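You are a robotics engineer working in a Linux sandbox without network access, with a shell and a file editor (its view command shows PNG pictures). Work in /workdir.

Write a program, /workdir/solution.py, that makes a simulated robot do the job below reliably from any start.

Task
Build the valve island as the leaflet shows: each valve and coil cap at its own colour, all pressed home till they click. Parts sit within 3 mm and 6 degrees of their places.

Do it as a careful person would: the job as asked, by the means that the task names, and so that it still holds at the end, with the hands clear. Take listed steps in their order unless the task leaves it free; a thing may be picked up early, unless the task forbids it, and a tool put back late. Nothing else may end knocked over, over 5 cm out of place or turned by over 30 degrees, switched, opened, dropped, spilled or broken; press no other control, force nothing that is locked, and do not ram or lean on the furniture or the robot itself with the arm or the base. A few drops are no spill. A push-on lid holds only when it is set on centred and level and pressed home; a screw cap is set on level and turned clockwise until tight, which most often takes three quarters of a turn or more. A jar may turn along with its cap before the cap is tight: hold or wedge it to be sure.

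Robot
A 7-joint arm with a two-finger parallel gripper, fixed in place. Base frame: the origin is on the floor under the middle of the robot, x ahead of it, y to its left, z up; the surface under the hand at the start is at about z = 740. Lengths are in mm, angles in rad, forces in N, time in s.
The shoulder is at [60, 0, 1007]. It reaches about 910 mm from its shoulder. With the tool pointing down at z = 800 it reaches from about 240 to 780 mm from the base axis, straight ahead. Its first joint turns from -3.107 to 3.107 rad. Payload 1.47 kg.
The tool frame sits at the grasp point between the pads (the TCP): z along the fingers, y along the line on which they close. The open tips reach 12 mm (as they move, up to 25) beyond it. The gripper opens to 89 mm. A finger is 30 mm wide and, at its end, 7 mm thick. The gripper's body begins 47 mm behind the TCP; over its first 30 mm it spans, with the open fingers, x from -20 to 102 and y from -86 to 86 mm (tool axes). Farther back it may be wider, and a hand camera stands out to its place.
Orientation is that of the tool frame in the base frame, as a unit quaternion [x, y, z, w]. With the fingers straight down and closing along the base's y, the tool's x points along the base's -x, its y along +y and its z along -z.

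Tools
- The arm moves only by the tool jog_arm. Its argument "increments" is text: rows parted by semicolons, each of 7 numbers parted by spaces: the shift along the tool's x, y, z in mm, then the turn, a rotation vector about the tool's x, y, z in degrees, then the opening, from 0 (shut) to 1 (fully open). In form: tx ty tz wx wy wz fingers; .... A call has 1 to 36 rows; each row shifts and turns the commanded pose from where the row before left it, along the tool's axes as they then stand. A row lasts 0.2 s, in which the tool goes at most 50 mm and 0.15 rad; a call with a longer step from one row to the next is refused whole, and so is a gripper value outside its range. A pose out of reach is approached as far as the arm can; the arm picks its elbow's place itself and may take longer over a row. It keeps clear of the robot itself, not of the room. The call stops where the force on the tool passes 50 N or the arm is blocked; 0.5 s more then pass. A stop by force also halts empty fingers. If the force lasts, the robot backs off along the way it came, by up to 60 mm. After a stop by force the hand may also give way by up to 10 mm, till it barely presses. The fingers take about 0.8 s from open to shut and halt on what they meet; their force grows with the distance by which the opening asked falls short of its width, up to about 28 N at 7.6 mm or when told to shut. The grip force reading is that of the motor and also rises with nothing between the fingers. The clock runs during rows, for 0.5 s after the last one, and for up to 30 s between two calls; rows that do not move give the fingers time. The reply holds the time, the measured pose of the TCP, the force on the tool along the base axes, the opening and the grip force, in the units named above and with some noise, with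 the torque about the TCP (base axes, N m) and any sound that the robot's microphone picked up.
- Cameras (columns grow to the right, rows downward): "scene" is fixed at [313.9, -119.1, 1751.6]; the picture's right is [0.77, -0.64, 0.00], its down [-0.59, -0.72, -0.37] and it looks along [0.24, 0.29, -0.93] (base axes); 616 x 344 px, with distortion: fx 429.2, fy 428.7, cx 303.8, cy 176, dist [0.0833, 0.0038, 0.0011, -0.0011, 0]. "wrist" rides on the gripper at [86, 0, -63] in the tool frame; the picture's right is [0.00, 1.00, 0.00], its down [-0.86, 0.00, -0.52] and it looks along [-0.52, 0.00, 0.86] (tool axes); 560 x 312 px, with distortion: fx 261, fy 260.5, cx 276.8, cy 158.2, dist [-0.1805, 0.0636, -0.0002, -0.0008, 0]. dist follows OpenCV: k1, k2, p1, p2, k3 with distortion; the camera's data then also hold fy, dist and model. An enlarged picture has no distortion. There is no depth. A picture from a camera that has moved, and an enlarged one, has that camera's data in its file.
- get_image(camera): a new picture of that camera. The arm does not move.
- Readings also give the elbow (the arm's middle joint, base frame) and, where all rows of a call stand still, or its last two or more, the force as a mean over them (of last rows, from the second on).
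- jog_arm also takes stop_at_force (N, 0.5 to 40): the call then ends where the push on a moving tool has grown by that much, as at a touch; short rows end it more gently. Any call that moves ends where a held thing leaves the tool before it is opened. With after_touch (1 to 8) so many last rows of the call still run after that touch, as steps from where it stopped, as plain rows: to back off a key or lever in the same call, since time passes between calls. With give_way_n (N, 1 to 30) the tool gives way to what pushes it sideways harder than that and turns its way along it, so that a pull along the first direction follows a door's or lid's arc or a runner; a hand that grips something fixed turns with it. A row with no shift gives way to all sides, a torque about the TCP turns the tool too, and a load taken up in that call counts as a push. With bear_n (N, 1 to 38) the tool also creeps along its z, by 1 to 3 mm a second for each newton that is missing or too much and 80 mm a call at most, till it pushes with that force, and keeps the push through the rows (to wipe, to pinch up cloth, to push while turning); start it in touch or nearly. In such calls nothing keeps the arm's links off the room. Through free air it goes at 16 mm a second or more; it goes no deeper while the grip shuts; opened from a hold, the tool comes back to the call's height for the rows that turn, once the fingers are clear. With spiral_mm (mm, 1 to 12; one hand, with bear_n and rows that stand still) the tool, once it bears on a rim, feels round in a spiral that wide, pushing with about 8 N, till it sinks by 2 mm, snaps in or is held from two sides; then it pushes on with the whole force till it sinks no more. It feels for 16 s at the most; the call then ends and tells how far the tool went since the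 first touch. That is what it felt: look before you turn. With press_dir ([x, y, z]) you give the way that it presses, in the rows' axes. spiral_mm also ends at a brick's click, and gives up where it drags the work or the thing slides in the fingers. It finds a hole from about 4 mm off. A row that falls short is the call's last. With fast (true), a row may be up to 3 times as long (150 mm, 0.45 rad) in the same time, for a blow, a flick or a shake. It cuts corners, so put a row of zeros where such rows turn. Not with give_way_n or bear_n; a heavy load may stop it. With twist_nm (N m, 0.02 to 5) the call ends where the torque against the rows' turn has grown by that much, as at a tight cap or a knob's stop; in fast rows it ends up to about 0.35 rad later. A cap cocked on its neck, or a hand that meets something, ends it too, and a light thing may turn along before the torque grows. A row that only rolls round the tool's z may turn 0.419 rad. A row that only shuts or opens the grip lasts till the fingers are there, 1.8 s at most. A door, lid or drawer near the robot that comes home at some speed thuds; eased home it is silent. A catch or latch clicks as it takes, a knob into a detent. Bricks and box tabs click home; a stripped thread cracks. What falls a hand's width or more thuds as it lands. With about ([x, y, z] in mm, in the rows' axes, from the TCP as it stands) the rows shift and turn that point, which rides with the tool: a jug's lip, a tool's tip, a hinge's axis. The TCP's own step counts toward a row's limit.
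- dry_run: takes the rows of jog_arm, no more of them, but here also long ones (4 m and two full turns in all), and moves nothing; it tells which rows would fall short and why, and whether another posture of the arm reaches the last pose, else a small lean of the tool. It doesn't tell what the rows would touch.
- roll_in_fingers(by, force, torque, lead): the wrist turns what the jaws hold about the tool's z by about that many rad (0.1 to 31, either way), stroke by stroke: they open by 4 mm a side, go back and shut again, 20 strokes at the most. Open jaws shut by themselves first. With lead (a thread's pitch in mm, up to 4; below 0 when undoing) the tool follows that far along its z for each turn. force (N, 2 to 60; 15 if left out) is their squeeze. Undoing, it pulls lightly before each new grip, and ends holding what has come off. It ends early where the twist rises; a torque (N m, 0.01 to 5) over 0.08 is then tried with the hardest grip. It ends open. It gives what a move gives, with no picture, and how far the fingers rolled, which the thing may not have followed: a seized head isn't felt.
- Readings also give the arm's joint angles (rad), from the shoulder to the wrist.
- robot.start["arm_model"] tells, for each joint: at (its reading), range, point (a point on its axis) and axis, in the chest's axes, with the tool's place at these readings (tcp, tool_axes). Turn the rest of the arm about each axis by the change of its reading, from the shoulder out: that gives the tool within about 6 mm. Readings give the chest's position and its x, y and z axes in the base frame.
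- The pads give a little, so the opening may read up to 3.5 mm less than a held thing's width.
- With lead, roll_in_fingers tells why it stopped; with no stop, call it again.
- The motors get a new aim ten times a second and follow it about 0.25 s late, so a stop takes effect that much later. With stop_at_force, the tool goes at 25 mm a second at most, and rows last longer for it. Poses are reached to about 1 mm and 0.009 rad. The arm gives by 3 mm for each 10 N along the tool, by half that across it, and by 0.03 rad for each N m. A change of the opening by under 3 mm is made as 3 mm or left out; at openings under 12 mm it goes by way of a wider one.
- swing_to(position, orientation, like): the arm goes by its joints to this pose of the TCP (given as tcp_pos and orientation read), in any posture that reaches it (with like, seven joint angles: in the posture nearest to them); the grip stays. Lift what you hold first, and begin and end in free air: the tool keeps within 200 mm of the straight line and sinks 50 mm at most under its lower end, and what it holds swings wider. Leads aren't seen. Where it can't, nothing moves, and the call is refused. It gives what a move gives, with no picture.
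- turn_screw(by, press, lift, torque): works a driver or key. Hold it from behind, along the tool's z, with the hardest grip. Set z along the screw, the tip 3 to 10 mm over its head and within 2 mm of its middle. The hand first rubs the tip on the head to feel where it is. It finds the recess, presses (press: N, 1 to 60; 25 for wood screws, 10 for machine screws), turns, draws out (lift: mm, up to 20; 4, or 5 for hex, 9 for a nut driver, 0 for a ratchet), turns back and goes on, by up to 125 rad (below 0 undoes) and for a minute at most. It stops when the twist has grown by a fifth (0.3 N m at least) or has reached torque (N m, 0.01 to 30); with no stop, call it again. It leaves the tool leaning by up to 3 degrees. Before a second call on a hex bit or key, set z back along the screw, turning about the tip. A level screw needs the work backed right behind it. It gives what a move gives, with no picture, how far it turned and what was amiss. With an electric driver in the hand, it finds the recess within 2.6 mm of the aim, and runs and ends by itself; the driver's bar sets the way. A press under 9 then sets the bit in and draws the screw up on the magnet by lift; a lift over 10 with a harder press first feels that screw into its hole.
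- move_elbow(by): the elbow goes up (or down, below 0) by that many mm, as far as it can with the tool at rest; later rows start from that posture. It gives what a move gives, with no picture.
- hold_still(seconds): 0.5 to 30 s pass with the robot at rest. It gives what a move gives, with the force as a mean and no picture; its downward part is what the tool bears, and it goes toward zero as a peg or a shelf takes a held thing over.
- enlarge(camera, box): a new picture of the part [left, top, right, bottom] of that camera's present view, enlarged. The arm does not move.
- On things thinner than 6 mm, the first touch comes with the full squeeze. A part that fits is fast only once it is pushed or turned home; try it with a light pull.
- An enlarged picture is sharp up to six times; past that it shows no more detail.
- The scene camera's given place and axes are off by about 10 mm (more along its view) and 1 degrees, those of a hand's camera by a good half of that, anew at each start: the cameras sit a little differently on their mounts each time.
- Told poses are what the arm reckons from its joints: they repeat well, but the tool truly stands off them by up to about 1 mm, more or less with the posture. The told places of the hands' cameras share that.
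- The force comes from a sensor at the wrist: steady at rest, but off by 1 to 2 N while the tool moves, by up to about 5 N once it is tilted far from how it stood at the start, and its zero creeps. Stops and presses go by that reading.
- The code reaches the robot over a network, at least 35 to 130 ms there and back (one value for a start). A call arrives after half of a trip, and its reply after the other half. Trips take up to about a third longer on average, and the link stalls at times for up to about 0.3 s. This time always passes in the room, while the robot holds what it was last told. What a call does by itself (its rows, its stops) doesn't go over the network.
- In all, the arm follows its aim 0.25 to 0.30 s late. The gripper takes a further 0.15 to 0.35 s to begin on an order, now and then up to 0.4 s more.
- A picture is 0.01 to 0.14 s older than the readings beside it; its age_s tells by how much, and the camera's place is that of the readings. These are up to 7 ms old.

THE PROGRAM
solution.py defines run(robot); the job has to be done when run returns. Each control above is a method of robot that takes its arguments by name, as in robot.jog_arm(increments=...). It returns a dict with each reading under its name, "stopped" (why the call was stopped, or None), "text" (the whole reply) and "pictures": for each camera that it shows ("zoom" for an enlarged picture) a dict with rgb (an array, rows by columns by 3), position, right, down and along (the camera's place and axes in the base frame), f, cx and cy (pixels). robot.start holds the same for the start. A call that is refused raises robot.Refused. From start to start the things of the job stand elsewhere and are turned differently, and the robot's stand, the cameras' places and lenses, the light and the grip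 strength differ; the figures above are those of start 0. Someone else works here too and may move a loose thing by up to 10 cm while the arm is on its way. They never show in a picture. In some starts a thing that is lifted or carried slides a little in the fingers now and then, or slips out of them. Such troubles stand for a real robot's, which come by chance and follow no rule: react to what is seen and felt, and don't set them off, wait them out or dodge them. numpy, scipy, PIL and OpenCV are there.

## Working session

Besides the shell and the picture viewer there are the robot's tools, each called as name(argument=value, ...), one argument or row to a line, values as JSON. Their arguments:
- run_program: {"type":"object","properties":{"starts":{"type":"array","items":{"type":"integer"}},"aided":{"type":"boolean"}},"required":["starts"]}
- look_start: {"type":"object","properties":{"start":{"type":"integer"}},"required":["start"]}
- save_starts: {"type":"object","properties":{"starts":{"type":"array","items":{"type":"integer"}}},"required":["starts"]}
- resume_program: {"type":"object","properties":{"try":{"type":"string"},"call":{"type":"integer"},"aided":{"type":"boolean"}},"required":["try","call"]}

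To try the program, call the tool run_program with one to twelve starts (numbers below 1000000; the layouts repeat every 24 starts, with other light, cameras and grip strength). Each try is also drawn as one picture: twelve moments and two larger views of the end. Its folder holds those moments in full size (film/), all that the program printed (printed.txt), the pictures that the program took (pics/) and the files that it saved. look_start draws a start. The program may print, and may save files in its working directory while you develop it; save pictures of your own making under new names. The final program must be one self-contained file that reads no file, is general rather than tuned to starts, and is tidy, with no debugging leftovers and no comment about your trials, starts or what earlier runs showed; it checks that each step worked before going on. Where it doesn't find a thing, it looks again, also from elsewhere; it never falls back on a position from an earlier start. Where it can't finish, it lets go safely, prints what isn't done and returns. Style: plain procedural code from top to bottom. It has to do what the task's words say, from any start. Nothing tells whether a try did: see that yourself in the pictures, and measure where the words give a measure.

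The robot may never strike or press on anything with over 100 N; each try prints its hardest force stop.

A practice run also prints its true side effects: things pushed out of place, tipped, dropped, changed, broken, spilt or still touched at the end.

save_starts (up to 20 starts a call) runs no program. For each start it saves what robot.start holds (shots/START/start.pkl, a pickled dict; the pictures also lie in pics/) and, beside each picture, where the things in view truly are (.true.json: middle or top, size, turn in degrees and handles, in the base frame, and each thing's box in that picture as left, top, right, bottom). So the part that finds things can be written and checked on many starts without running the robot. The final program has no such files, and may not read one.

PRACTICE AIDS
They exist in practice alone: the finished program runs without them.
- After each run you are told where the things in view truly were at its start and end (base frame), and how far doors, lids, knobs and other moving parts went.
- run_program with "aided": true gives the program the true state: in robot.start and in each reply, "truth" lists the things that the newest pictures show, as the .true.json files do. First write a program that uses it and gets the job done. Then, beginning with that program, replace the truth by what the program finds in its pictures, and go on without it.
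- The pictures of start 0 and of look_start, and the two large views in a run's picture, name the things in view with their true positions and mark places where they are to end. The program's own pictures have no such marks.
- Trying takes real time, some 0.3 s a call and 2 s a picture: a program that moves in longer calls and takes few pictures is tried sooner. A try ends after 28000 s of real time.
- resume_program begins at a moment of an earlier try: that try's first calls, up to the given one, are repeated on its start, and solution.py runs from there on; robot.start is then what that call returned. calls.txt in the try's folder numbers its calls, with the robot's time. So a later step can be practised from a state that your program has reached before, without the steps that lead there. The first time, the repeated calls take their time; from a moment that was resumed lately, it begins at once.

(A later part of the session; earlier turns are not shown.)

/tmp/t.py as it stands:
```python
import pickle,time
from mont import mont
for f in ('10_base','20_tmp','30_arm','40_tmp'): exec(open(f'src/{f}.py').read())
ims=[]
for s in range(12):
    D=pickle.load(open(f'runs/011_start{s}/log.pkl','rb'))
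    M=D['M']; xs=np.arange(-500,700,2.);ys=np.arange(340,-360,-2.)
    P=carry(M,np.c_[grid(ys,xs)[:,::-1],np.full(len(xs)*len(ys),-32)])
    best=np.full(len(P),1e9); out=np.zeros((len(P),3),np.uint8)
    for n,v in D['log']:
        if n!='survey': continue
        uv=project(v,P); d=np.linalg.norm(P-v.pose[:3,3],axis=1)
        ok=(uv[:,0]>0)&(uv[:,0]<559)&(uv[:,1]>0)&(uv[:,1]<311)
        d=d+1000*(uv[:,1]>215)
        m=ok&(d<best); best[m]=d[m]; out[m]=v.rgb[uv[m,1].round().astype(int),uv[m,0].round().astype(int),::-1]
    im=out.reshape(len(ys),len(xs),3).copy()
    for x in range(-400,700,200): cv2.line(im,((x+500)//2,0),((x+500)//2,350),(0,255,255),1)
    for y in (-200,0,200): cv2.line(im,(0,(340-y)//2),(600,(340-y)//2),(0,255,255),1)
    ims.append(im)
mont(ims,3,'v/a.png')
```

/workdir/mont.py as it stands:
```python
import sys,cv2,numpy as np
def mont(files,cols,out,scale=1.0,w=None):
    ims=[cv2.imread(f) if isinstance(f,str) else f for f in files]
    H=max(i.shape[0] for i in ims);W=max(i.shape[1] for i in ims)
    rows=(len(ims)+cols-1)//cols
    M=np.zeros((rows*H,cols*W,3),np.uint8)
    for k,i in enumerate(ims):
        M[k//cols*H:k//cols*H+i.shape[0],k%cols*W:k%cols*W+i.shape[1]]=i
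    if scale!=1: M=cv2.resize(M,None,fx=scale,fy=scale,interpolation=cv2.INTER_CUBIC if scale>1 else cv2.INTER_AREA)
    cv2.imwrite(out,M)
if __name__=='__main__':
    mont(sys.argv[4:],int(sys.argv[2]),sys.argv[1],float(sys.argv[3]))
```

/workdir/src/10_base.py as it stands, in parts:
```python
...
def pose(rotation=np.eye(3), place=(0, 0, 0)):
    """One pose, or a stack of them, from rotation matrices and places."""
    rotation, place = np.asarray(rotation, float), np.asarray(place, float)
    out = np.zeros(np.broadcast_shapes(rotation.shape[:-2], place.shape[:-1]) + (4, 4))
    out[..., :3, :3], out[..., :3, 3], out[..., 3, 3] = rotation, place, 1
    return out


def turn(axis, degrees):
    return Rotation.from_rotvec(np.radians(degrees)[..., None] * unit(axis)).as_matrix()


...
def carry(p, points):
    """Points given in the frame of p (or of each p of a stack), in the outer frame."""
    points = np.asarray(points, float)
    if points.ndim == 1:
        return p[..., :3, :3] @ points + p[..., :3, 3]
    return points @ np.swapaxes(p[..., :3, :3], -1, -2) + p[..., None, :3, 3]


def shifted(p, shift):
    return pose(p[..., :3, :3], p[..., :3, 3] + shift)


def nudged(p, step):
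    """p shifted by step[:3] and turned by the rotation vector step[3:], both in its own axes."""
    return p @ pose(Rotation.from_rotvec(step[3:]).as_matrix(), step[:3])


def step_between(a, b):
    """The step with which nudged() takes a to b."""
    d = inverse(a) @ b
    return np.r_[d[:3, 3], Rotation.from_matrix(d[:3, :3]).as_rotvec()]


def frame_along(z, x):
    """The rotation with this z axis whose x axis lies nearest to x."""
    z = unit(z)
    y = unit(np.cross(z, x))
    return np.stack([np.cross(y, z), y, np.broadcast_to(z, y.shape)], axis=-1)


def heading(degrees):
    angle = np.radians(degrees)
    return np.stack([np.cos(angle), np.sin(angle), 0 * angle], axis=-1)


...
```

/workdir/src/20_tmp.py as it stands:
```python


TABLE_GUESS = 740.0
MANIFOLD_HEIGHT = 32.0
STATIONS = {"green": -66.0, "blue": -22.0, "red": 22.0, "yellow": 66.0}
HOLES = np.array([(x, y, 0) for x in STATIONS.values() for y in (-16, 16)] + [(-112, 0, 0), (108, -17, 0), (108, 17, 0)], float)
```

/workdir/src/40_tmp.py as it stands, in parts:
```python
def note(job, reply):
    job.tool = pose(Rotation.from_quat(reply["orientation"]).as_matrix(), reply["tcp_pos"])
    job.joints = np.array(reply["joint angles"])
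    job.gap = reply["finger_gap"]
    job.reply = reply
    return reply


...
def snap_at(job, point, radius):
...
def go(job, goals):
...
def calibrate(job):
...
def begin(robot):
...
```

View /workdir/start0/pics/000_scene.png

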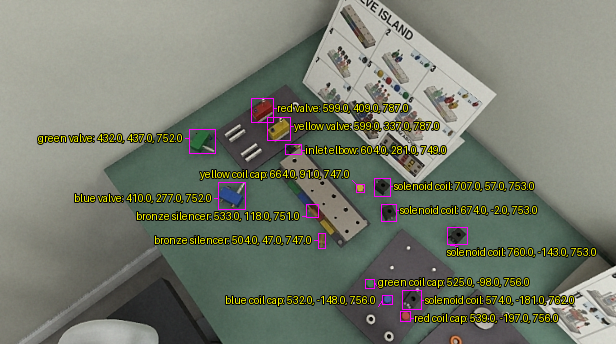

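```bash
cd /workdir && cat > /tmp/m1.py <<'E'
import pickle,cv2,sys
sys.path.insert(0,'/workdir')
from mont import mont
ims=[]
for s in (0,2,5):
    d=pickle.load(open(f'runs/011_start{s}/log.pkl','rb'))
    ims+=[v.rgb[:,:,::-1] for k,v in d['log'] if k=='survey']
mont(ims,3,'v/a.png',1.0)
E
python3 /tmp/m1.py; cat t.py; cat meas.py; python3 -c "
import json
print(json.dumps(json.load(open('shots/0/pics/000_scene.true.json')),indent=0)[:1800].replace('\n',' '))"
```

```text
from meas import *
exec(open('fit0.py').read())
for k in V:
    for v in V[k]: prepare(v)
def valve(w=23.6,l=53.6,h=28,z0=0.2,pl=9,d1=5.6,d2=9.5,ys=10,ds=8,hs=54.5,dt=5.6,ht=63,yf=-17,df=12.5,hf=32,db=9,hb=36,c=1):
    return shape([block('body',(-w/2,w/2),(-l/2,l/2),(z0,h)),lathe('brass',[(-pl,d1-2*c),(-pl+c,d1),(1,d1)],(0,-16,0)),lathe('brass',[(-pl,d2-2*c),(-pl+c,d2),(1,d2)],(0,16,0)),
      lathe('steel',[(26,ds),(hs,ds),(hs+.7,ds-1.4)],(0,ys,0)),lathe('steel',[(hs,dt),(ht-.8,dt),(ht,dt-1.6)],(0,ys,0)),lathe('brass',[(26,df),(hf,df)],(0,yf,0),sides=6),lathe('navy',[(26,db),(hb,db)],(0,yf,0))],1.0)
import inspect
def defaults(f): return {k:float(v.default)+0.013 for k,v in inspect.signature(f).parameters.items()}
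P=defaults(valve); m=valve(**P)
Rb=np.c_[np.cross(heading(113+180),heading(23)),heading(113+180),heading(23)]
sets=[[refine(m,pose(Rb,np.array([410,277,752])-Rb@[0,0,27]),V['blue']),V['blue']],[refine(m,pose(turn(Z,-90),[599,409,760]),V['red']),V['red']]]
m=measure(valve,P,list(P),sets)
for s in sets: print(s[0][:3].round(2).tolist())
ims=[draw(m,s[0],v,300) for s in sets for v in s[1][:3]]
def sil(pl=9,dp=8,c=1,dh=17.3,hh=7,d1=14.5,d2=12.5,h=26,ht=27,d3=10.5):
    return shape([lathe('brass',[(-pl,dp-2*c),(-pl+c,dp),(1,dp)]),lathe('brass',[(0,dh),(hh,dh)],sides=6),lathe('bronze',[(6,d1),(h,d2),(ht,d3)])],1.0)
P=defaults(sil); m=sil(**P); R=frame_along(heading(46)-Z*.07,Z)
sets=[[refine(m,pose(R,np.array([504,47,747.5])-R@[0,0,9]),V['sil']),V['sil']]]
m=measure(sil,P,list(P),sets); ims+=[draw(m,s[0],v,300) for s in sets for v in s[1]]; print(sets[0][0][:3].round(2).tolist())
def elb(pl=9,dp=10,c=1,dh=19.5,hh=6,db=16,h=26,ht=28,d3=12,zo=20,do=13.5,lo=20.5,dr=12,lr=23):
    return shape([lathe('brass',[(-pl,dp-2*c),(-pl+c,dp),(1,dp)]),lathe('brass',[(0,dh),(hh,dh)],sides=6),lathe('black',[(5,db),(h,db),(ht,d3)]),lathe('black',[(0,do),(lo,do)],(0,0,zo),-Y),lathe('blue',[(10,dr),(lr,dr)],(0,0,zo),-Y)],1.0)
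P=defaults(elb); m=elb(**P); R=frame_along(heading(183),-Z if 0 else Z); 
if (R@-Y)[1]<0: R=R@turn(Z,180)
sets=[[refine(m,pose(R,np.array([615,275.5,748.5])),V['elbow'][:1]+V['elbow'][3:]),V['elbow'][:1]+V['elbow'][3:]]]
m=measure(elb,P,list(P),sets); ims+=[draw(m,s[0],v,300) for s in sets for v in s[1]]; print(sets[0][0][:3].round(2).tolist())
mont(ims,4,'v/a.png',0.8)
import pickle
from mont import mont
for f in ('10_base','15_solids','20_tmp','30_arm','40_tmp'): exec(open(f'src/{f}.py').read())
D=pickle.load(open('runs/011_start0/log.pkl','rb'))
L=pickle.load(open('runs/007_start0/look0.pkl','rb'))
V={}
for o in L:
    z=o['z']; V.setdefault(o['name'],[]).append(Bag(pose=told_pose(z)@D['err'],f=z['f'],centre=np.array([z['cx'],z['cy']]),rgb=z['rgb']))
def rect(v,P,xs,ys,s=10,g=5):
    u,w=np.meshgrid(np.arange(xs[0],xs[1],1/s),np.arange(ys[1],ys[0],-1/s))
    uv=project(v,carry(P,np.c_[u.ravel(),w.ravel(),0*u.ravel()])).astype(np.float32).reshape(*u.shape,2)
    im=cv2.remap(v.rgb[:,:,::-1].copy(),uv[...,0],uv[...,1],cv2.INTER_CUBIC); im=(255*(im/255.)**0.7).astype(np.uint8)
    o=im.copy()
    for a in range(int(np.ceil(xs[0]/g))*g,xs[1],g):
        cv2.line(o,(int((a-xs[0])*s),0),(int((a-xs[0])*s),9999),(0,255,255),1); cv2.putText(im,str(a),(int((a-xs[0])*s),12),0,.4,(0,0,255))
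    for a in range(int(np.ceil(ys[0]/g))*g,ys[1],g):
        cv2.line(o,(0,int((ys[1]-a)*s)),(9999,int((ys[1]-a)*s)),(0,255,255),1); cv2.putText(im,str(a),(0,int((ys[1]-a)*s)),0,.4,(0,0,255))
    return cv2.addWeighted(im,.7,o,.3,0)
if __name__=='__main__':
    ims=[rect(V['blue'][4],pose(turn(Z,23-90),[410,277,752]),(-35,35),(-38,38),9),
     rect(V['elbow'][0],pose(turn(Z,90),[604,281,748.5]),(-25,25),(-25,25),13),
     rect(V['sil'][2],pose(turn(Z,136-90),[504,47,747]),(-25,25),(-25,25),13),
     rect(V['coil'][0],pose(turn(Z,163),[674,-2,766]),(-25,25),(-25,25),13),
     rect(V['cap'][0],pose(turn(Z,0),[664,91,754]),(-25,25),(-25,25),13),
     rect(V['man'][1],D['M'],(55,135),(-50,50),6.5)]
    mont(ims,3,'v/a.png')
{ "time_s": 0.0, "things": [ { "name": "solenoid coil", "centre": [ 674.0, -2.0, 753.0 ], "size": [ 24.0, 28.0, 26.0 ], "yaw": 163.0, "tilt": 0, "foot_top_z": [ 740.0, 766.0 ], "box": [ 381, 204, 396, 221 ] }, { "name": "solenoid coil", "centre": [ 574.0, -181.0, 762.0 ], "size": [ 24.0, 28.0, 26.0 ], "yaw": 101.0, "tilt": 0, "foot_top_z": [ 749.0, 775.0 ], "box": [ 402, 290, 421, 309 ] }, { "name": "solenoid coil", "centre": [ 707.0, 57.0, 753.0 ], "size": [ 24.0, 28.0, 26.0 ], "yaw": 10.0, "tilt": 0, "foot_top_z": [ 740.0, 766.0 ], "box": [ 374, 178, 390, 196 ] }, { "name": "solenoid coil", "centre": [ 760.0, -143.0, 753.0 ], "size": [ 24.0, 28.0, 26.0 ], "yaw": 95.0, "tilt": 0, "foot_top_z": [ 740.0, 766.0 ], "box": [ 447, 227, 467, 244 ] }, { "name": "green valve", "centre": [ 432.0, 437.0, 752.0 ], "size": [ 24.0, 54.0, 72.0 ], "yaw": -67.0, "tilt": 90, "foot_top_z": [ 740.0, 764.0 ], "box": [ 189, 129, 215, 153 ] }, { "name": "green coil cap", "centre": [ 525.0, -98.0, 756.0 ], "size": [ 19.0, 19.0, 14.0 ], "yaw": -82.0, "tilt": 0, "foot_top_z": [ 749.0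, 763.0 ], "box": [ 365, 279, 374, 288 ] }, { "name": "blue valve", "centre": [ 410.0, 277.0, 752.0 ], "size": [ 24.0, 54.0, 72.0 ], "yaw": 23.0, "tilt": 90, "foot_top_z": [ 740.0, 764.0 ], "box": [ 218, 182, 245, 209 ] }, { "name": "blue coil cap", "centre": [ 532.0, -148.0, 756.0 ], "size": [ 19.0, 19.0, 14.0 ], "yaw": -82.0, "tilt": 0, "foot_top_z": [ 749.0, 763.0 ], "box": [ 382, 295, 392, 304 ] }, { "name": "red valve", "centre": [ 599.0, 409.0, 787.0 ], "size": [ 24.0, 54.0, 72.0 ], "yaw": -90.0, "tilt": 0, "foot_top_z": [ 751.0, 823.0 ], "box": [ 251, 98, 273, 122 ] }, { "name": "red coil cap", "centre": [ 539.0, -197.0, 756.0 ], "size": [ 19.0, 19.0, 14.0 ], "yaw": -82.0, "tilt": 0, "foot_top_z": [ 749.0, 76
```

View /workdir/v/a.png

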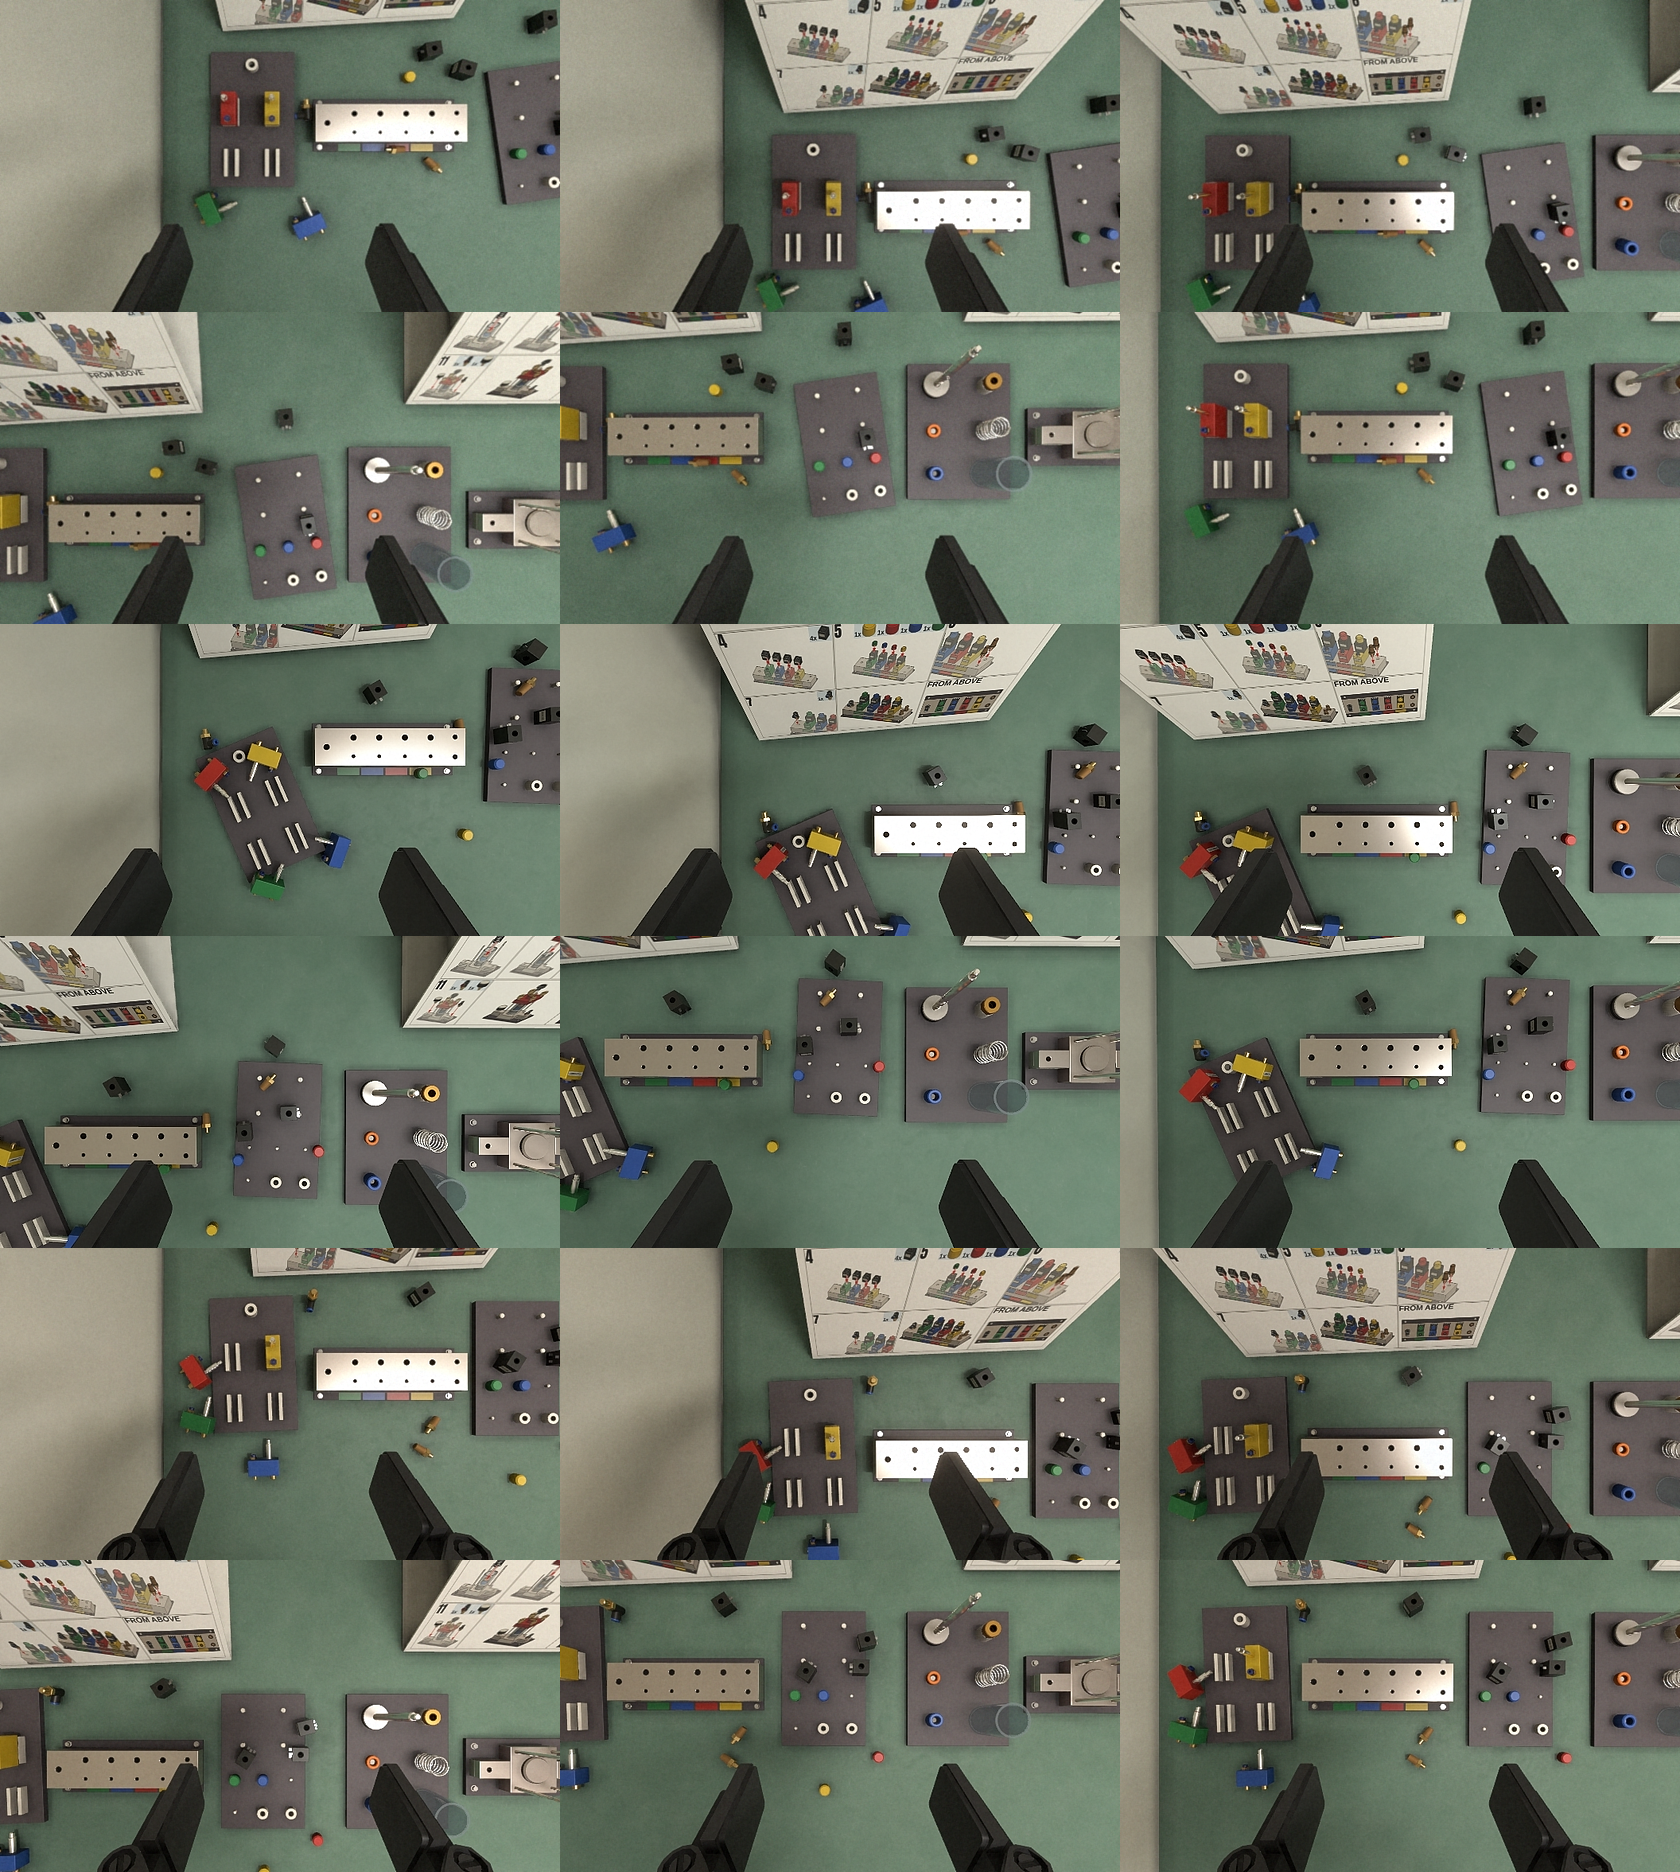

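```bash
cd /workdir && cat > /tmp/exp.py <<'E'

import pickle
def rows_to(a, b, opening, step=40, turn_step=0.13):
    d = step_between(a, b)
    n = int(max(1, np.ceil(np.linalg.norm(d[:3]) / step), np.ceil(np.linalg.norm(d[3:]) / turn_step)))
    ps = [nudged(a, d * k / n) for k in range(n + 1)]
    return [[*s[:3], *np.degrees(s[3:]), opening] for s in (step_between(p, q) for p, q in zip(ps, ps[1:]))]
def jog(job, rows, tag='', **kw):
    r = note(job, job.robot.jog_arm(increments=";".join(" ".join(f"{v:.4f}" for v in row) for row in rows), **kw))
    if tag: print(tag, '|', r['text'].replace('\n', ' ')[:330])
    job.log.append((tag, r['text']))
    return r
def line(job, goal, op, tag='', step=40, **kw):
    return jog(job, rows_to(job.tool, goal, op, step), tag, **kw)
def pic(job, name, dist=0):
    job.log.append((name, snap_at(job, carry(job.tool, [0, 0, 25]), 50)))
def down(place, yaw_x):
    return pose(frame_along(-Z, heading(yaw_x)), place)
def run(robot):
    job = begin(robot)
    M = pose(turn(Z, -90), [577, 131, 772])
    D = [(577.3, 131.2)]
    calibrate(job); M = job.manifold
    # valve
    g = down([599, 409 , 760 + 5 + 24], 0)
    go(job, shifted(g, Z * 100)[None]); print('at', (job.tool[:3,3]-g[:3,3]).round(2))
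    jog(job, [[0,0,0,0,0,0,0.5]])
    line(job, g, 0.5, 'down', stop_at_force=10)
    jog(job, [[0,0,0,0,0,0,0]], 'shut'); pic(job, 'v1')
    line(job, shifted(g, Z * 90), 0, 'lift'); pic(job, 'v2')
    t = M @ down([22, 0, 29], 90)
    line(job, shifted(t, Z * 80), 0)
    line(job, shifted(t, Z * 15), 0, 'hover'); pic(job, 'v3'); print((job.tool[:3,3]-t[:3,3]).round(2))
    line(job, shifted(t, Z * -3), 0, 'in', step=3, stop_at_force=5); pic(job, 'v4'); print((job.tool[:3,3]-t[:3,3]).round(2))
    jog(job, [[0,0,0,0,0,0,0]]*10, 'bear', bear_n=30); pic(job, 'v5'); print((job.tool[:3,3]-t[:3,3]).round(2))
    jog(job, [[0,0,0,0,0,0,0.5]], 'open')
    line(job, shifted(t, Z * 100), 0.5); pic(job, 'v6')
    pickle.dump(job.log, open('log.pkl', 'wb'))
E
cat src/10_base.py src/20_tmp.py src/30_arm.py src/40_tmp.py /tmp/exp.py > solution.py
```

```text
(no output)
```

run_program(
  starts=[0],
)

```text
start 0: the program ran to its end; ended at 42 s after 31 calls; force stops 0; side effects: none; picture: runs/012_start0/film.png
truly, at the start (base frame, mm): solenoid coil middle [674.0, -2.0, 753.0], turned 163.0 degrees; solenoid coil middle [574.0, -181.0, 762.0], turned 101.0 degrees; solenoid coil middle [707.0, 57.0, 753.0], turned 10.0 degrees; solenoid coil middle [760.0, -143.0, 753.0], turned 95.0 degrees; green valve middle [432.0, 437.0, 752.0], turned -67.0 degrees; green coil cap middle [525.0, -98.0, 756.0], turned -82.0 degrees; blue valve middle [410.0, 277.0, 752.0], turned 23.0 degrees; blue coil cap middle [532.0, -148.0, 756.0], turned -82.0 degrees; red valve middle [599.0, 409.0, 787.0], turned -90.0 degrees; red coil cap middle [539.0, -197.0, 756.0], turned -82.0 degrees; yellow valve middle [599.0, 337.0, 787.0], turned -90.0 degrees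; yellow coil cap middle [664.0, 91.0, 747.0], turned 32.0 degrees; bronze silencer middle [504.0, 47.0, 747.0], turned 136.0 degrees; bronze silencer middle [533.0, 118.0, 751.0], turned 1.0 degrees; inlet elbow middle [604.0, 281.0, 749.0], turned -46.0 degrees; clear barrel middle [512.0, -393.0, 784.0], turned -90.0 degrees
truly, at the end (base frame, mm): solenoid coil middle [674.0, -2.0, 753.0], turned 163.0 degrees; solenoid coil middle [574.0, -181.0, 762.0], turned 101.0 degrees; solenoid coil middle [707.0, 57.0, 753.0], turned 10.0 degrees; solenoid coil middle [760.0, -143.0, 753.0], turned 95.0 degrees; green valve middle [432.0, 437.0, 752.0], turned -67.0 degrees; green coil cap middle [525.0, -98.0, 756.0], turned -82.0 degrees; blue valve middle [410.0, 277.0, 752.0], turned 23.0 degrees; blue coil cap middle [532.0, -148.0, 756.0], turned -82.0 degrees; red valve middle [582.0, 109.0, 808.0], turned -90.0 degrees; red coil cap middle [539.0, -197.0, 756.0], turned -82.0 degrees; yellow valve middle [599.0, 337.0, 787.0], turned -90.0 degrees; yellow coil cap middle [664.0, 91.0, 747.0], turned 32.0 degrees; bronze silencer middle [504.0, 47.0, 747.0], turned 136.0 degrees; bronze silencer middle [533.0, 118.0, 751.0], turned 1.0 degrees; inlet elbow middle [604.0, 281.0, 749.0], turned -46.0 degrees; coil board middle [564.0, -143.0, 750.0], turned -82.0 degrees
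 8, 9] 0.188
manifold [577.8  131.02 771.29] -90.02
at [  0.3   0.2 100.4]
down | clock: 26.7 tcp_pos: [598.7, 408.7, 788.7] orientation: [1.0, 0.003, 0.0, 0.001] contact_force: [0.2, 0.2, 0.2] torque: [-0.02, 0.02, 0.01] finger_gap: 43.9 finger_force: 0.0 joint angles: [0.642, 0.927, 0.01, 1.173, -0.01, 1.044, 0.649] elbow: [272.1, 160.1, 1140.9] joints allow a turn about the tool's z of: [2.618, -4.014] che
shut | clock: 28.9 tcp_pos: [598.7, 408.7, 788.8] orientation: [1.0, 0.003, -0.001, 0.001] contact_force: [0.0, 0.0, 0.3] mean force: [0.07, 0.12, 0.23] torque: [-0.01, 0.03, 0.01] finger_gap: 23.9 finger_force: 27.9 joint angles: [0.642, 0.927, 0.01, 1.173, -0.01, 1.045, 0.648] elbow: [272.1, 160.1, 1140.9] joints allow a turn about t
lift | clock: 30.4 tcp_pos: [598.4, 408.9, 879.2] orientation: [1.0, -0.002, 0.003, -0.002] contact_force: [0.1, 0.1, -0.6] torque: [-0.01, 0.01, -0.01] finger_gap: 23.9 finger_force: 28.0 joint angles: [0.644, 0.819, 0.01, 1.098, -0.01, 1.218, 0.656] elbow: [260.1, 150.0, 1168.9] joints allow a turn about the tool's z of: [2.618, -4.0
hover | clock: 33.9 tcp_pos: [578.6, 108.2, 815.5] orientation: [1.0, -0.001, 0.001, 0.002] contact_force: [0.2, 0.3, -1.1] torque: [-0.05, 0.02, 0.0] finger_gap: 23.9 finger_force: 27.9 joint angles: [0.278, 0.398, -0.075, 1.986, 0.037, 0.759, 0.182] elbow: [216.8, 40.1, 1257.0] joints allow a turn about the tool's z of: [3.491, -3.84]
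[ 0.81 -0.82 15.21]
in | clock: 35.4 tcp_pos: [578.9, 108.6, 809.8] orientation: [1.0, -0.001, 0.0, 0.002] contact_force: [0.0, -0.1, 0.2] torque: [-0.01, 0.04, 0.01] finger_gap: 23.9 finger_force: 27.7 joint angles: [0.278, 0.408, -0.073, 1.986, 0.038, 0.749, 0.183] elbow: [219.0, 40.9, 1255.0] joints allow a turn about the tool's z of: [3.491, -3.84] 
[ 1.11 -0.42  9.51]
bear | clock: 38.1 tcp_pos: [582.1, 109.0, 807.3] orientation: [1.0, -0.001, 0.007, 0.0] contact_force: [-8.3, -2.4, 28.4] mean force: [-7.98, -2.48, 23.55] torque: [-0.06, 0.21, 0.01] finger_gap: 23.9 finger_force: 27.5 joint angles: [0.276, 0.417, -0.073, 1.986, 0.04, 0.726, 0.182] elbow: [221.0, 42.1, 1254.0] joints allow a turn abo
[ 4.31 -0.02  7.01]
open | clock: 40.2 tcp_pos: [582.5, 109.1, 807.3] orientation: [1.0, -0.001, 0.007, 0.0] contact_force: [0.1, 0.0, 0.0] mean force: [0.06, -0.02, 0.17] torque: [-0.01, 0.02, -0.01] finger_gap: 43.9 finger_force: 0.0 joint angles: [0.276, 0.417, -0.072, 1.986, 0.038, 0.726, 0.183] elbow: [221.0, 42.1, 1254.0] joints allow a turn about t
```

```bash
cd /workdir && cat > /tmp/show.py <<'E'
import pickle,cv2,sys
sys.path.insert(0,'/workdir')
from mont import mont
L=pickle.load(open(sys.argv[1]+'/log.pkl','rb'))
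ims=[]
for k,v in L:
    if isinstance(v,str):
        if k and len(sys.argv)>2: print(k,'|',v.replace('\n','; '))
    elif k not in('find','cal'):
        im=v.rgb[:,:,::-1].copy(); cv2.putText(im,k,(5,20),0,.7,(0,255,255),2); ims.append(im)
mont(ims,3,'v/a.png',1.0)
E
python3 /tmp/show.py runs/012_start0 1 | tail -4; cat runs/012_start0/calls.txt | cut -c1-150 | tail -18
```

```text
hover | clock: 33.9; tcp_pos: [578.6, 108.2, 815.5]; orientation: [1.0, -0.001, 0.001, 0.002]; contact_force: [0.2, 0.3, -1.1]; torque: [-0.05, 0.02, 0.0]; finger_gap: 23.9; finger_force: 27.9; joint angles: [0.278, 0.398, -0.075, 1.986, 0.037, 0.759, 0.182]; elbow: [216.8, 40.1, 1257.0]; joints allow a turn about the tool's z of: [3.491, -3.84]; chest position: [0.0, 0.1, 1006.9]; chest axes: [[1.0, 0.0, 0.0], [0.0, 1.0, 0.0], [0.0, 0.0, 1.0]]
in | clock: 35.4; tcp_pos: [578.9, 108.6, 809.8]; orientation: [1.0, -0.001, 0.0, 0.002]; contact_force: [0.0, -0.1, 0.2]; torque: [-0.01, 0.04, 0.01]; finger_gap: 23.9; finger_force: 27.7; joint angles: [0.278, 0.408, -0.073, 1.986, 0.038, 0.749, 0.183]; elbow: [219.0, 40.9, 1255.0]; joints allow a turn about the tool's z of: [3.491, -3.84]; chest position: [0.0, 0.1, 1006.9]; chest axes: [[1.0, 0.0, 0.0], [0.0, 1.0, 0.0], [0.0, 0.0, 1.0]]; stopped in row 5: the force on the tool changed by as much as was asked; the commanded pose now lies on the row's line, as far along as the tool got
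bear | clock: 38.1; tcp_pos: [582.1, 109.0, 807.3]; orientation: [1.0, -0.001, 0.007, 0.0]; contact_force: [-8.3, -2.4, 28.4]; mean force: [-7.98, -2.48, 23.55]; torque: [-0.06, 0.21, 0.01]; finger_gap: 23.9; finger_force: 27.5; joint angles: [0.276, 0.417, -0.073, 1.986, 0.04, 0.726, 0.182]; elbow: [221.0, 42.1, 1254.0]; joints allow a turn about the tool's z of: [3.491, -3.84]; chest position: [-0.8, -0.2, 1007.0]; chest axes: [[1.0, 0.0, 0.0007], [0.0, 1.0, 0.0002], [-0.0007, -0.0002, 1.0]]
open | clock: 40.2; tcp_pos: [582.5, 109.1, 807.3]; orientation: [1.0, -0.001, 0.007, 0.0]; contact_force: [0.1, 0.0, 0.0]; mean force: [0.06, -0.02, 0.17]; torque: [-0.01, 0.02, -0.01]; finger_gap: 43.9; finger_force: 0.0; joint angles: [0.276, 0.417, -0.072, 1.986, 0.038, 0.726, 0.183]; elbow: [221.0, 42.1, 1254.0]; joints allow a turn about the tool's z of: [3.491, -3.84]; chest position: [-0.1, 0.0, 1007.0]; chest axes: [[1.0, 0.0, 0.0], [0.0, 1.0, 0.0], [0.0, 0.0, 1.0]]
14 17.5 s enlarge
15 20.4 s swing_to
16 22.1 s jog_arm
17 26.7 s jog_arm
18 28.9 s jog_arm
19 29.0 s enlarge
20 30.4 s jog_arm
21 30.5 s enlarge
22 32.7 s jog_arm
23 33.9 s jog_arm
24 33.9 s enlarge
25 35.4 s jog_arm
26 35.5 s enlarge
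27 38.1 s jog_arm
28 38.2 s enlarge
29 40.2 s jog_arm
30 41.6 s jog_arm
31 41.6 s enlarge
```

View /workdir/v/a.png

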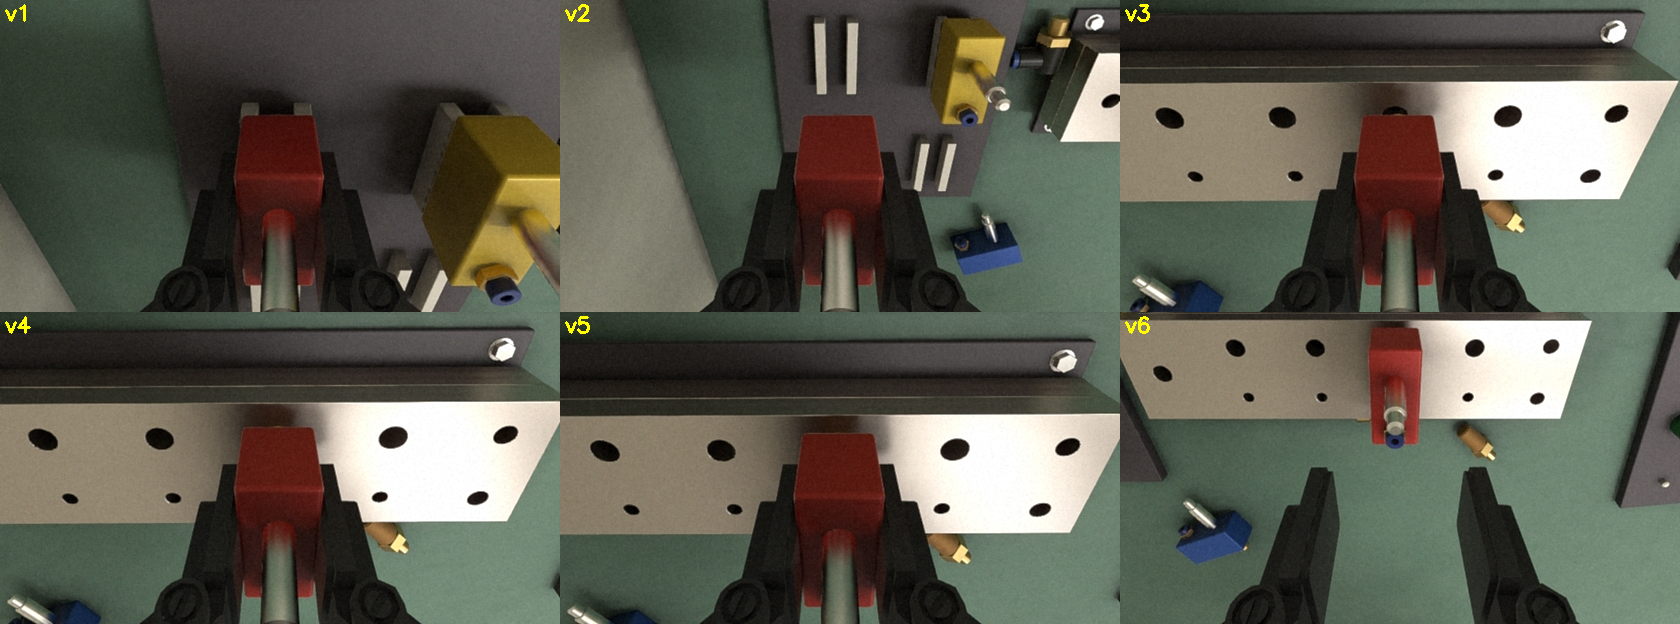

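```bash
cd /workdir && python3 - <<'E'
s=open('/tmp/exp.py').read()
i=s.index('def run(robot)')
open('/tmp/exp_lib.py','w').write(s[:i].replace("r['text'].replace('\\n', ' ')[:330]","short(r)")+'''
def short(r):
    return f"{r['tcp_pos']} F{r.get('mean force', r['contact_force'])} gap {r['finger_gap']} " + ' ; '.join(l for l in r['text'].split('\\n') if not l.startswith(('clock','tcp_pos','orient','contact_f','mean f','torque','finger_','joint','elbow','chest')))[:260]
def err(job, t):
    d = step_between(t, job.tool); return np.r_[d[:3], np.degrees(d[3:])].round(2).tolist()
def resume(robot):
    job = Bag(robot=robot, log=[], lens_error=np.eye(4)); note(job, robot.start)
    job.mount = pose(frame_along([-0.517,0,0.856], Y), [86.3,0,-64.4])
    job.lens = Bag(matrix=np.array([[261,0,276.8],[0,260.5,158.2],[0,0,1]]), dist=np.array([-0.1805,0.0636,0,0,0]), size=np.array([560.,312]))
    return job
''')
E
cat > /tmp/exp.py <<'E'
def run(robot):
    job = resume(robot)
    M = pose(turn(Z, -90), [577.3, 131, 771.6])
    t = M @ down([22, 0, 29], 90)
    h = shifted(t, Z * 13)
    print(err(job, h))
    for k in range(4):
        line(job, h, 0); print(err(job, h))
    for k in range(2):
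        jog(job, [[0]*7]); print('still', err(job, h))
    for k in range(3):
        jog(job, [[0.3]+[0]*6]); print('+.3', err(job, h))
    for k in range(3):
        jog(job, [[-0.3]+[0]*6]); print('-.3', err(job, h))
    line(job, h, 0); print(err(job, h))
    for k in range(6):
        jog(job, [[0,0,2,0,0,0,0]], 'z', stop_at_force=8);  print(err(job, t))
    jog(job, [[0,0,2,0,0,0,0]]*6, 'z', stop_at_force=35);  print(err(job, t)); pic(job,'a')
    jog(job, [[0,0,0,0,0,0,0.5]], 'open')
    line(job, shifted(t, Z * 100), 0.5); pic(job, 'v6')
    pickle.dump(job.log, open('log.pkl', 'wb'))
E
cat src/10_base.py src/20_tmp.py src/30_arm.py src/40_tmp.py /tmp/exp_lib.py /tmp/exp.py > solution.py
```

```text
(no output)
```

resume_program(
  try="012_start0",
  call=23,
)

```text
start 0: the program ran to its end; ended at 55 s after 24 calls; force stops 0; side effects: none; picture: runs/013_start0/film.png
truly, at the start (base frame, mm): solenoid coil middle [674.0, -2.0, 753.0], turned 163.0 degrees; solenoid coil middle [574.0, -181.0, 762.0], turned 101.0 degrees; solenoid coil middle [707.0, 57.0, 753.0], turned 10.0 degrees; solenoid coil middle [760.0, -143.0, 753.0], turned 95.0 degrees; green valve middle [432.0, 437.0, 752.0], turned -67.0 degrees; green coil cap middle [525.0, -98.0, 756.0], turned -82.0 degrees; blue valve middle [410.0, 277.0, 752.0], turned 23.0 degrees; blue coil cap middle [532.0, -148.0, 756.0], turned -82.0 degrees; red valve middle [599.0, 409.0, 787.0], turned -90.0 degrees; red coil cap middle [539.0, -197.0, 756.0], turned -82.0 degrees; yellow valve middle [599.0, 337.0, 787.0], turned -90.0 degrees; yellow coil cap middle [664.0, 91.0, 747.0], turned 32.0 degrees; bronze silencer middle [504.0, 47.0, 747.0], turned 136.0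 degrees; bronze silencer middle [533.0, 118.0, 751.0], turned 1.0 degrees; inlet elbow middle [604.0, 281.0, 749.0], turned -46.0 degrees; clear barrel middle [512.0, -393.0, 784.0], turned -90.0 degrees
truly, at the end (base frame, mm): solenoid coil middle [674.0, -2.0, 753.0], turned 163.0 degrees; solenoid coil middle [574.0, -181.0, 762.0], turned 101.0 degrees; solenoid coil middle [707.0, 57.0, 753.0], turned 10.0 degrees; solenoid coil middle [760.0, -143.0, 753.0], turned 95.0 degrees; green valve middle [432.0, 437.0, 752.0], turned -67.0 degrees; green coil cap middle [525.0, -98.0, 756.0], turned -82.0 degrees; blue valve middle [410.0, 277.0, 752.0], turned 23.0 degrees; blue coil cap middle [532.0, -148.0, 756.0], turned -82.0 degrees; red valve middle [577.0, 109.0, 799.0], turned -90.0 degrees; red coil cap middle [539.0, -197.0, 756.0], turned -82.0 degrees; yellow valve middle [599.0, 337.0, 787.0], turned -90.0 degrees; yellow coil cap middle [664.0, 91.0, 747.0], turned 32.0 degrees; bronze silencer middle [504.0, 47.0, 747.0], turned 136.0 degrees; bronze silencer middle [533.0, 118.0, 751.0], turned 1.0 degrees; inlet elbow middle [604.0, 281.0, 749.0], turned -46.0 degrees; coil board middle [564.0, -143.0, 750.0], turned -82.0 degrees
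[1.3, 0.8, -1.8, -0.23, 0.11, 0.11]
[-0.5, -0.8, -0.3, 0.23, 0.46, -0.46]
[0.8, 0.4, 0.2, 0.0, -0.46, 0.34]
[-0.3, -0.5, 0.7, -0.34, -0.0, -0.34]
[0.6, 0.4, -0.3, 0.11, 0.34, 0.34]
still [0.5, 0.3, -0.2, 0.11, 0.23, 0.23]
still [0.5, 0.3, -0.2, 0.11, 0.23, 0.23]
+.3 [0.5, 0.3, -0.2, 0.11, 0.23, 0.23]
+.3 [0.5, 0.3, -0.2, 0.11, 0.23, 0.23]
+.3 [0.5, 0.3, -0.2, 0.11, 0.23, 0.23]
-.3 [0.5, 0.3, -0.2, 0.11, 0.23, 0.23]
-.3 [0.5, 0.3, -0.2, 0.11, 0.23, 0.23]
-.3 [0.5, 0.3, -0.2, 0.11, 0.23, 0.23]
[-1.1, 0.8, -1.1, 0.11, 0.23, 0.23]
z | [576.3, 108.5, 812.1] F[0.0, -0.1, -0.8] gap 23.9 
[-1.0, 0.5, -11.5, 0.11, 0.23, 0.23]
z | [576.4, 109.2, 809.8] F[0.3, 0.5, -0.5] gap 23.9 
[-0.9, -0.2, -9.2, 0.11, 0.23, 0.23]
z | [576.7, 109.0, 808.9] F[-0.2, 0.1, 1.6] gap 23.9 
[-0.6, 0.0, -8.3, 0.11, 0.23, 0.23]
z | [576.8, 109.1, 808.1] F[-1.0, -0.2, 3.6] gap 23.9 
[-0.5, -0.1, -7.5, 0.11, 0.23, 0.23]
z | [577.1, 109.2, 807.4] F[-2.4, -0.7, 6.8] gap 23.9 
[-0.2, -0.2, -6.8, 0.11, 0.23, 0.11]
z | [577.1, 109.2, 807.1] F[-4.3, -0.9, 10.1] gap 23.9 
[-0.2, -0.2, -6.5, 0.11, 0.11, 0.11]
z | [577.4, 109.1, 800.3] F[-9.6, -1.8, 19.1] gap 23.9 heard: snap
[0.1, -0.1, 0.3, 0.11, 0.11, 0.11]
open | [577.4, 109.1, 800.3] F[0.01, 0.01, 0.27] gap 44.4
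```

```bash
cd /workdir && cat > /tmp/exp.py <<'E'
def run(robot):
    job = resume(robot)
    M = pose(turn(Z, -90), [577.3, 131, 771.6])
    t = M @ down([22, 0, 29], 90)
    h = job.tool.copy()
    for ax in range(2):
        for sg, n in ((1, 6), (-1, 10), (1, 4)):
            out = []
            for k in range(n):
                r = [0]*7; r[ax] = 0.5 * sg
                jog(job, [r]); out.append(err(job, h)[:3])
            print(ax, sg, out)
    for ax in range(3):
        out = []
        for sg in (1, -1, -1, 1):
            r = [0]*7; r[ax] = 5 * sg * (1 if ax < 2 else -1)
            jog(job, [r]); out.append(err(job, h))
        print(ax, out)
    jog(job, [[0,0,2,0,0,0,0]]*6, 'z', stop_at_force=4);  print(err(job, t))
    jog(job, [[0,0,0,0,0,0,0]]*3, 'spiral', bear_n=25, spiral_mm=4);  print(err(job, t)); print(job.reply['clock'])
    jog(job, [[0,0,0,0,0,0,0.5]], 'open')
    line(job, shifted(t, Z * 100), 0.5); pic(job, 'v6')
    pickle.dump(job.log, open('log.pkl', 'wb'))
E
cat src/10_base.py src/20_tmp.py src/30_arm.py src/40_tmp.py /tmp/exp_lib.py /tmp/exp.py > solution.py
```

```text
(no output)
```

resume_program(
  try="012_start0",
  call=23,
)

```text
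start 0: the program ran to its end; ended at 87 s after 57 calls; force stops 0; side effects: none; picture: runs/014_start0/film.png
truly, at the start (base frame, mm): solenoid coil middle [674.0, -2.0, 753.0], turned 163.0 degrees; solenoid coil middle [574.0, -181.0, 762.0], turned 101.0 degrees; solenoid coil middle [707.0, 57.0, 753.0], turned 10.0 degrees; solenoid coil middle [760.0, -143.0, 753.0], turned 95.0 degrees; green valve middle [432.0, 437.0, 752.0], turned -67.0 degrees; green coil cap middle [525.0, -98.0, 756.0], turned -82.0 degrees; blue valve middle [410.0, 277.0, 752.0], turned 23.0 degrees; blue coil cap middle [532.0, -148.0, 756.0], turned -82.0 degrees; red valve middle [599.0, 409.0, 787.0], turned -90.0 degrees; red coil cap middle [539.0, -197.0, 756.0], turned -82.0 degrees; yellow valve middle [599.0, 337.0, 787.0], turned -90.0 degrees; yellow coil cap middle [664.0, 91.0, 747.0], turned 32.0 degrees; bronze silencer middle [504.0, 47.0, 747.0], turned 136.0 degrees; bronze silencer middle [533.0, 118.0, 751.0], turned 1.0 degrees; inlet elbow middle [604.0, 281.0, 749.0], turned -46.0 degrees; clear barrel middle [512.0, -393.0, 784.0], turned -90.0 degrees
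truly, at the end (base frame, mm): solenoid coil middle [674.0, -2.0, 753.0], turned 163.0 degrees; solenoid coil middle [574.0, -181.0, 762.0], turned 101.0 degrees; solenoid coil middle [707.0, 57.0, 753.0], turned 10.0 degrees; solenoid coil middle [760.0, -143.0, 753.0], turned 95.0 degrees; green valve middle [432.0, 437.0, 752.0], turned -67.0 degrees; green coil cap middle [525.0, -98.0, 756.0], turned -82.0 degrees; blue valve middle [410.0, 277.0, 752.0], turned 23.0 degrees; blue coil cap middle [532.0, -148.0, 756.0], turned -82.0 degrees; red valve middle [577.0, 109.0, 799.0], turned -90.0 degrees; red coil cap middle [539.0, -197.0, 756.0], turned -82.0 degrees; yellow valve middle [599.0, 337.0, 787.0], turned -90.0 degrees; yellow coil cap middle [664.0, 91.0, 747.0], turned 32.0 degrees; bronze silencer middle [504.0, 47.0, 747.0], turned 136.0 degrees; bronze silencer middle [533.0, 118.0, 751.0], turned 1.0 degrees; inlet elbow middle [604.0, 281.0, 749.0], turned -46.0 degrees; coil board middle [564.0, -143.0, 750.0], turned -82.0 degrees
0 1 [[0.2, -0.3, 0.2], [1.4, -0.21, 0.6], [1.3, -0.4, 0.3], [1.3, -0.4, 0.3], [2.6, -0.51, 0.4], [2.4, -0.51, 0.1]]
0 -1 [[2.5, -0.51, 0.1], [2.5, -0.51, 0.1], [1.2, -0.4, 0.2], [1.2, -0.3, 0.4], [1.1, -0.3, 0.4], [-0.3, 0.0, -0.4], [-0.2, 0.0, -0.2], [-0.3, -0.0, 0.3], [-1.4, -1.0, 0.49], [-1.3, -0.6, 0.2]]
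0 1 [[-1.3, -0.6, 0.3], [-1.3, -0.6, 0.2], [-0.4, -0.1, 0.6], [0.3, -0.7, -0.4]]
1 1 [[-0.3, 0.3, 0.2], [-0.3, 0.1, 0.1], [0.6, 1.1, 0.61], [-0.3, 1.7, -0.19], [-0.3, 1.6, -0.09], [0.6, 2.4, 0.21]]
1 -1 [[0.5, 2.3, 0.11], [-0.4, 1.6, 0.41], [-0.3, 1.7, 0.31], [0.5, 0.6, -0.1], [-0.6, -0.0, 0.4], [-0.4, 0.1, 0.3], [0.3, -0.8, 0.3], [0.2, -0.6, 0.1], [-0.11, -2.3, 0.29], [-0.1, -2.1, 0.29]]
1 1 [[-0.0, -2.1, 0.29], [-0.1, -2.1, 0.29], [0.2, -0.4, -0.3], [0.1, -0.8, 0.1]]
0 [[4.9, 0.19, -0.19, -0.0, -0.11, -0.0], [-0.0, -0.9, 0.1, 0.0, 0.0, -0.11], [-5.1, -0.29, -0.21, 0.0, 0.0, 0.0], [0.1, -0.4, 0.5, 0.0, 0.0, -0.11]]
1 [[0.21, 5.1, 0.22, 0.0, 0.0, 0.0], [0.5, -0.6, -0.4, 0.0, 0.0, -0.11], [0.09, -5.2, 0.18, 0.0, 0.0, 0.0], [-0.0, -0.8, -0.0, 0.0, 0.0, 0.0]]
2 [[0.31, -0.28, -4.8, 0.0, 0.0, 0.0], [0.3, -0.4, 0.2, -0.0, -0.11, -0.0], [0.29, -0.52, 5.2, 0.0, 0.0, 0.0], [0.2, -0.4, -0.0, 0.0, 0.0, 0.0]]
z | [579.2, 108.7, 809.9] F[0.4, -0.2, 0.3] gap 23.9 stopped in row 6: the force on the tool changed by as much as was asked; the commanded pose now lies on the row's line, as far along as the tool got
[1.9, 0.3, -9.3, -0.23, 0.11, 0.11]
spiral | [577.2, 109.1, 800.6] F[-1.15, 0.0, 8.33] gap 23.9 the tool went since the first touch: [-2.5, 0.4, -9.2] ; heard: snap ; stopped in row 3: it sank and bears again, or is held from two sides; the commanded pose is now the measured one
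[-0.1, -0.1, 0.0, 0.11, 0.34, 0.0]
84.1
open | [577.2, 109.1, 800.6] F[0.04, -0.09, 0.07] gap 44.4
```

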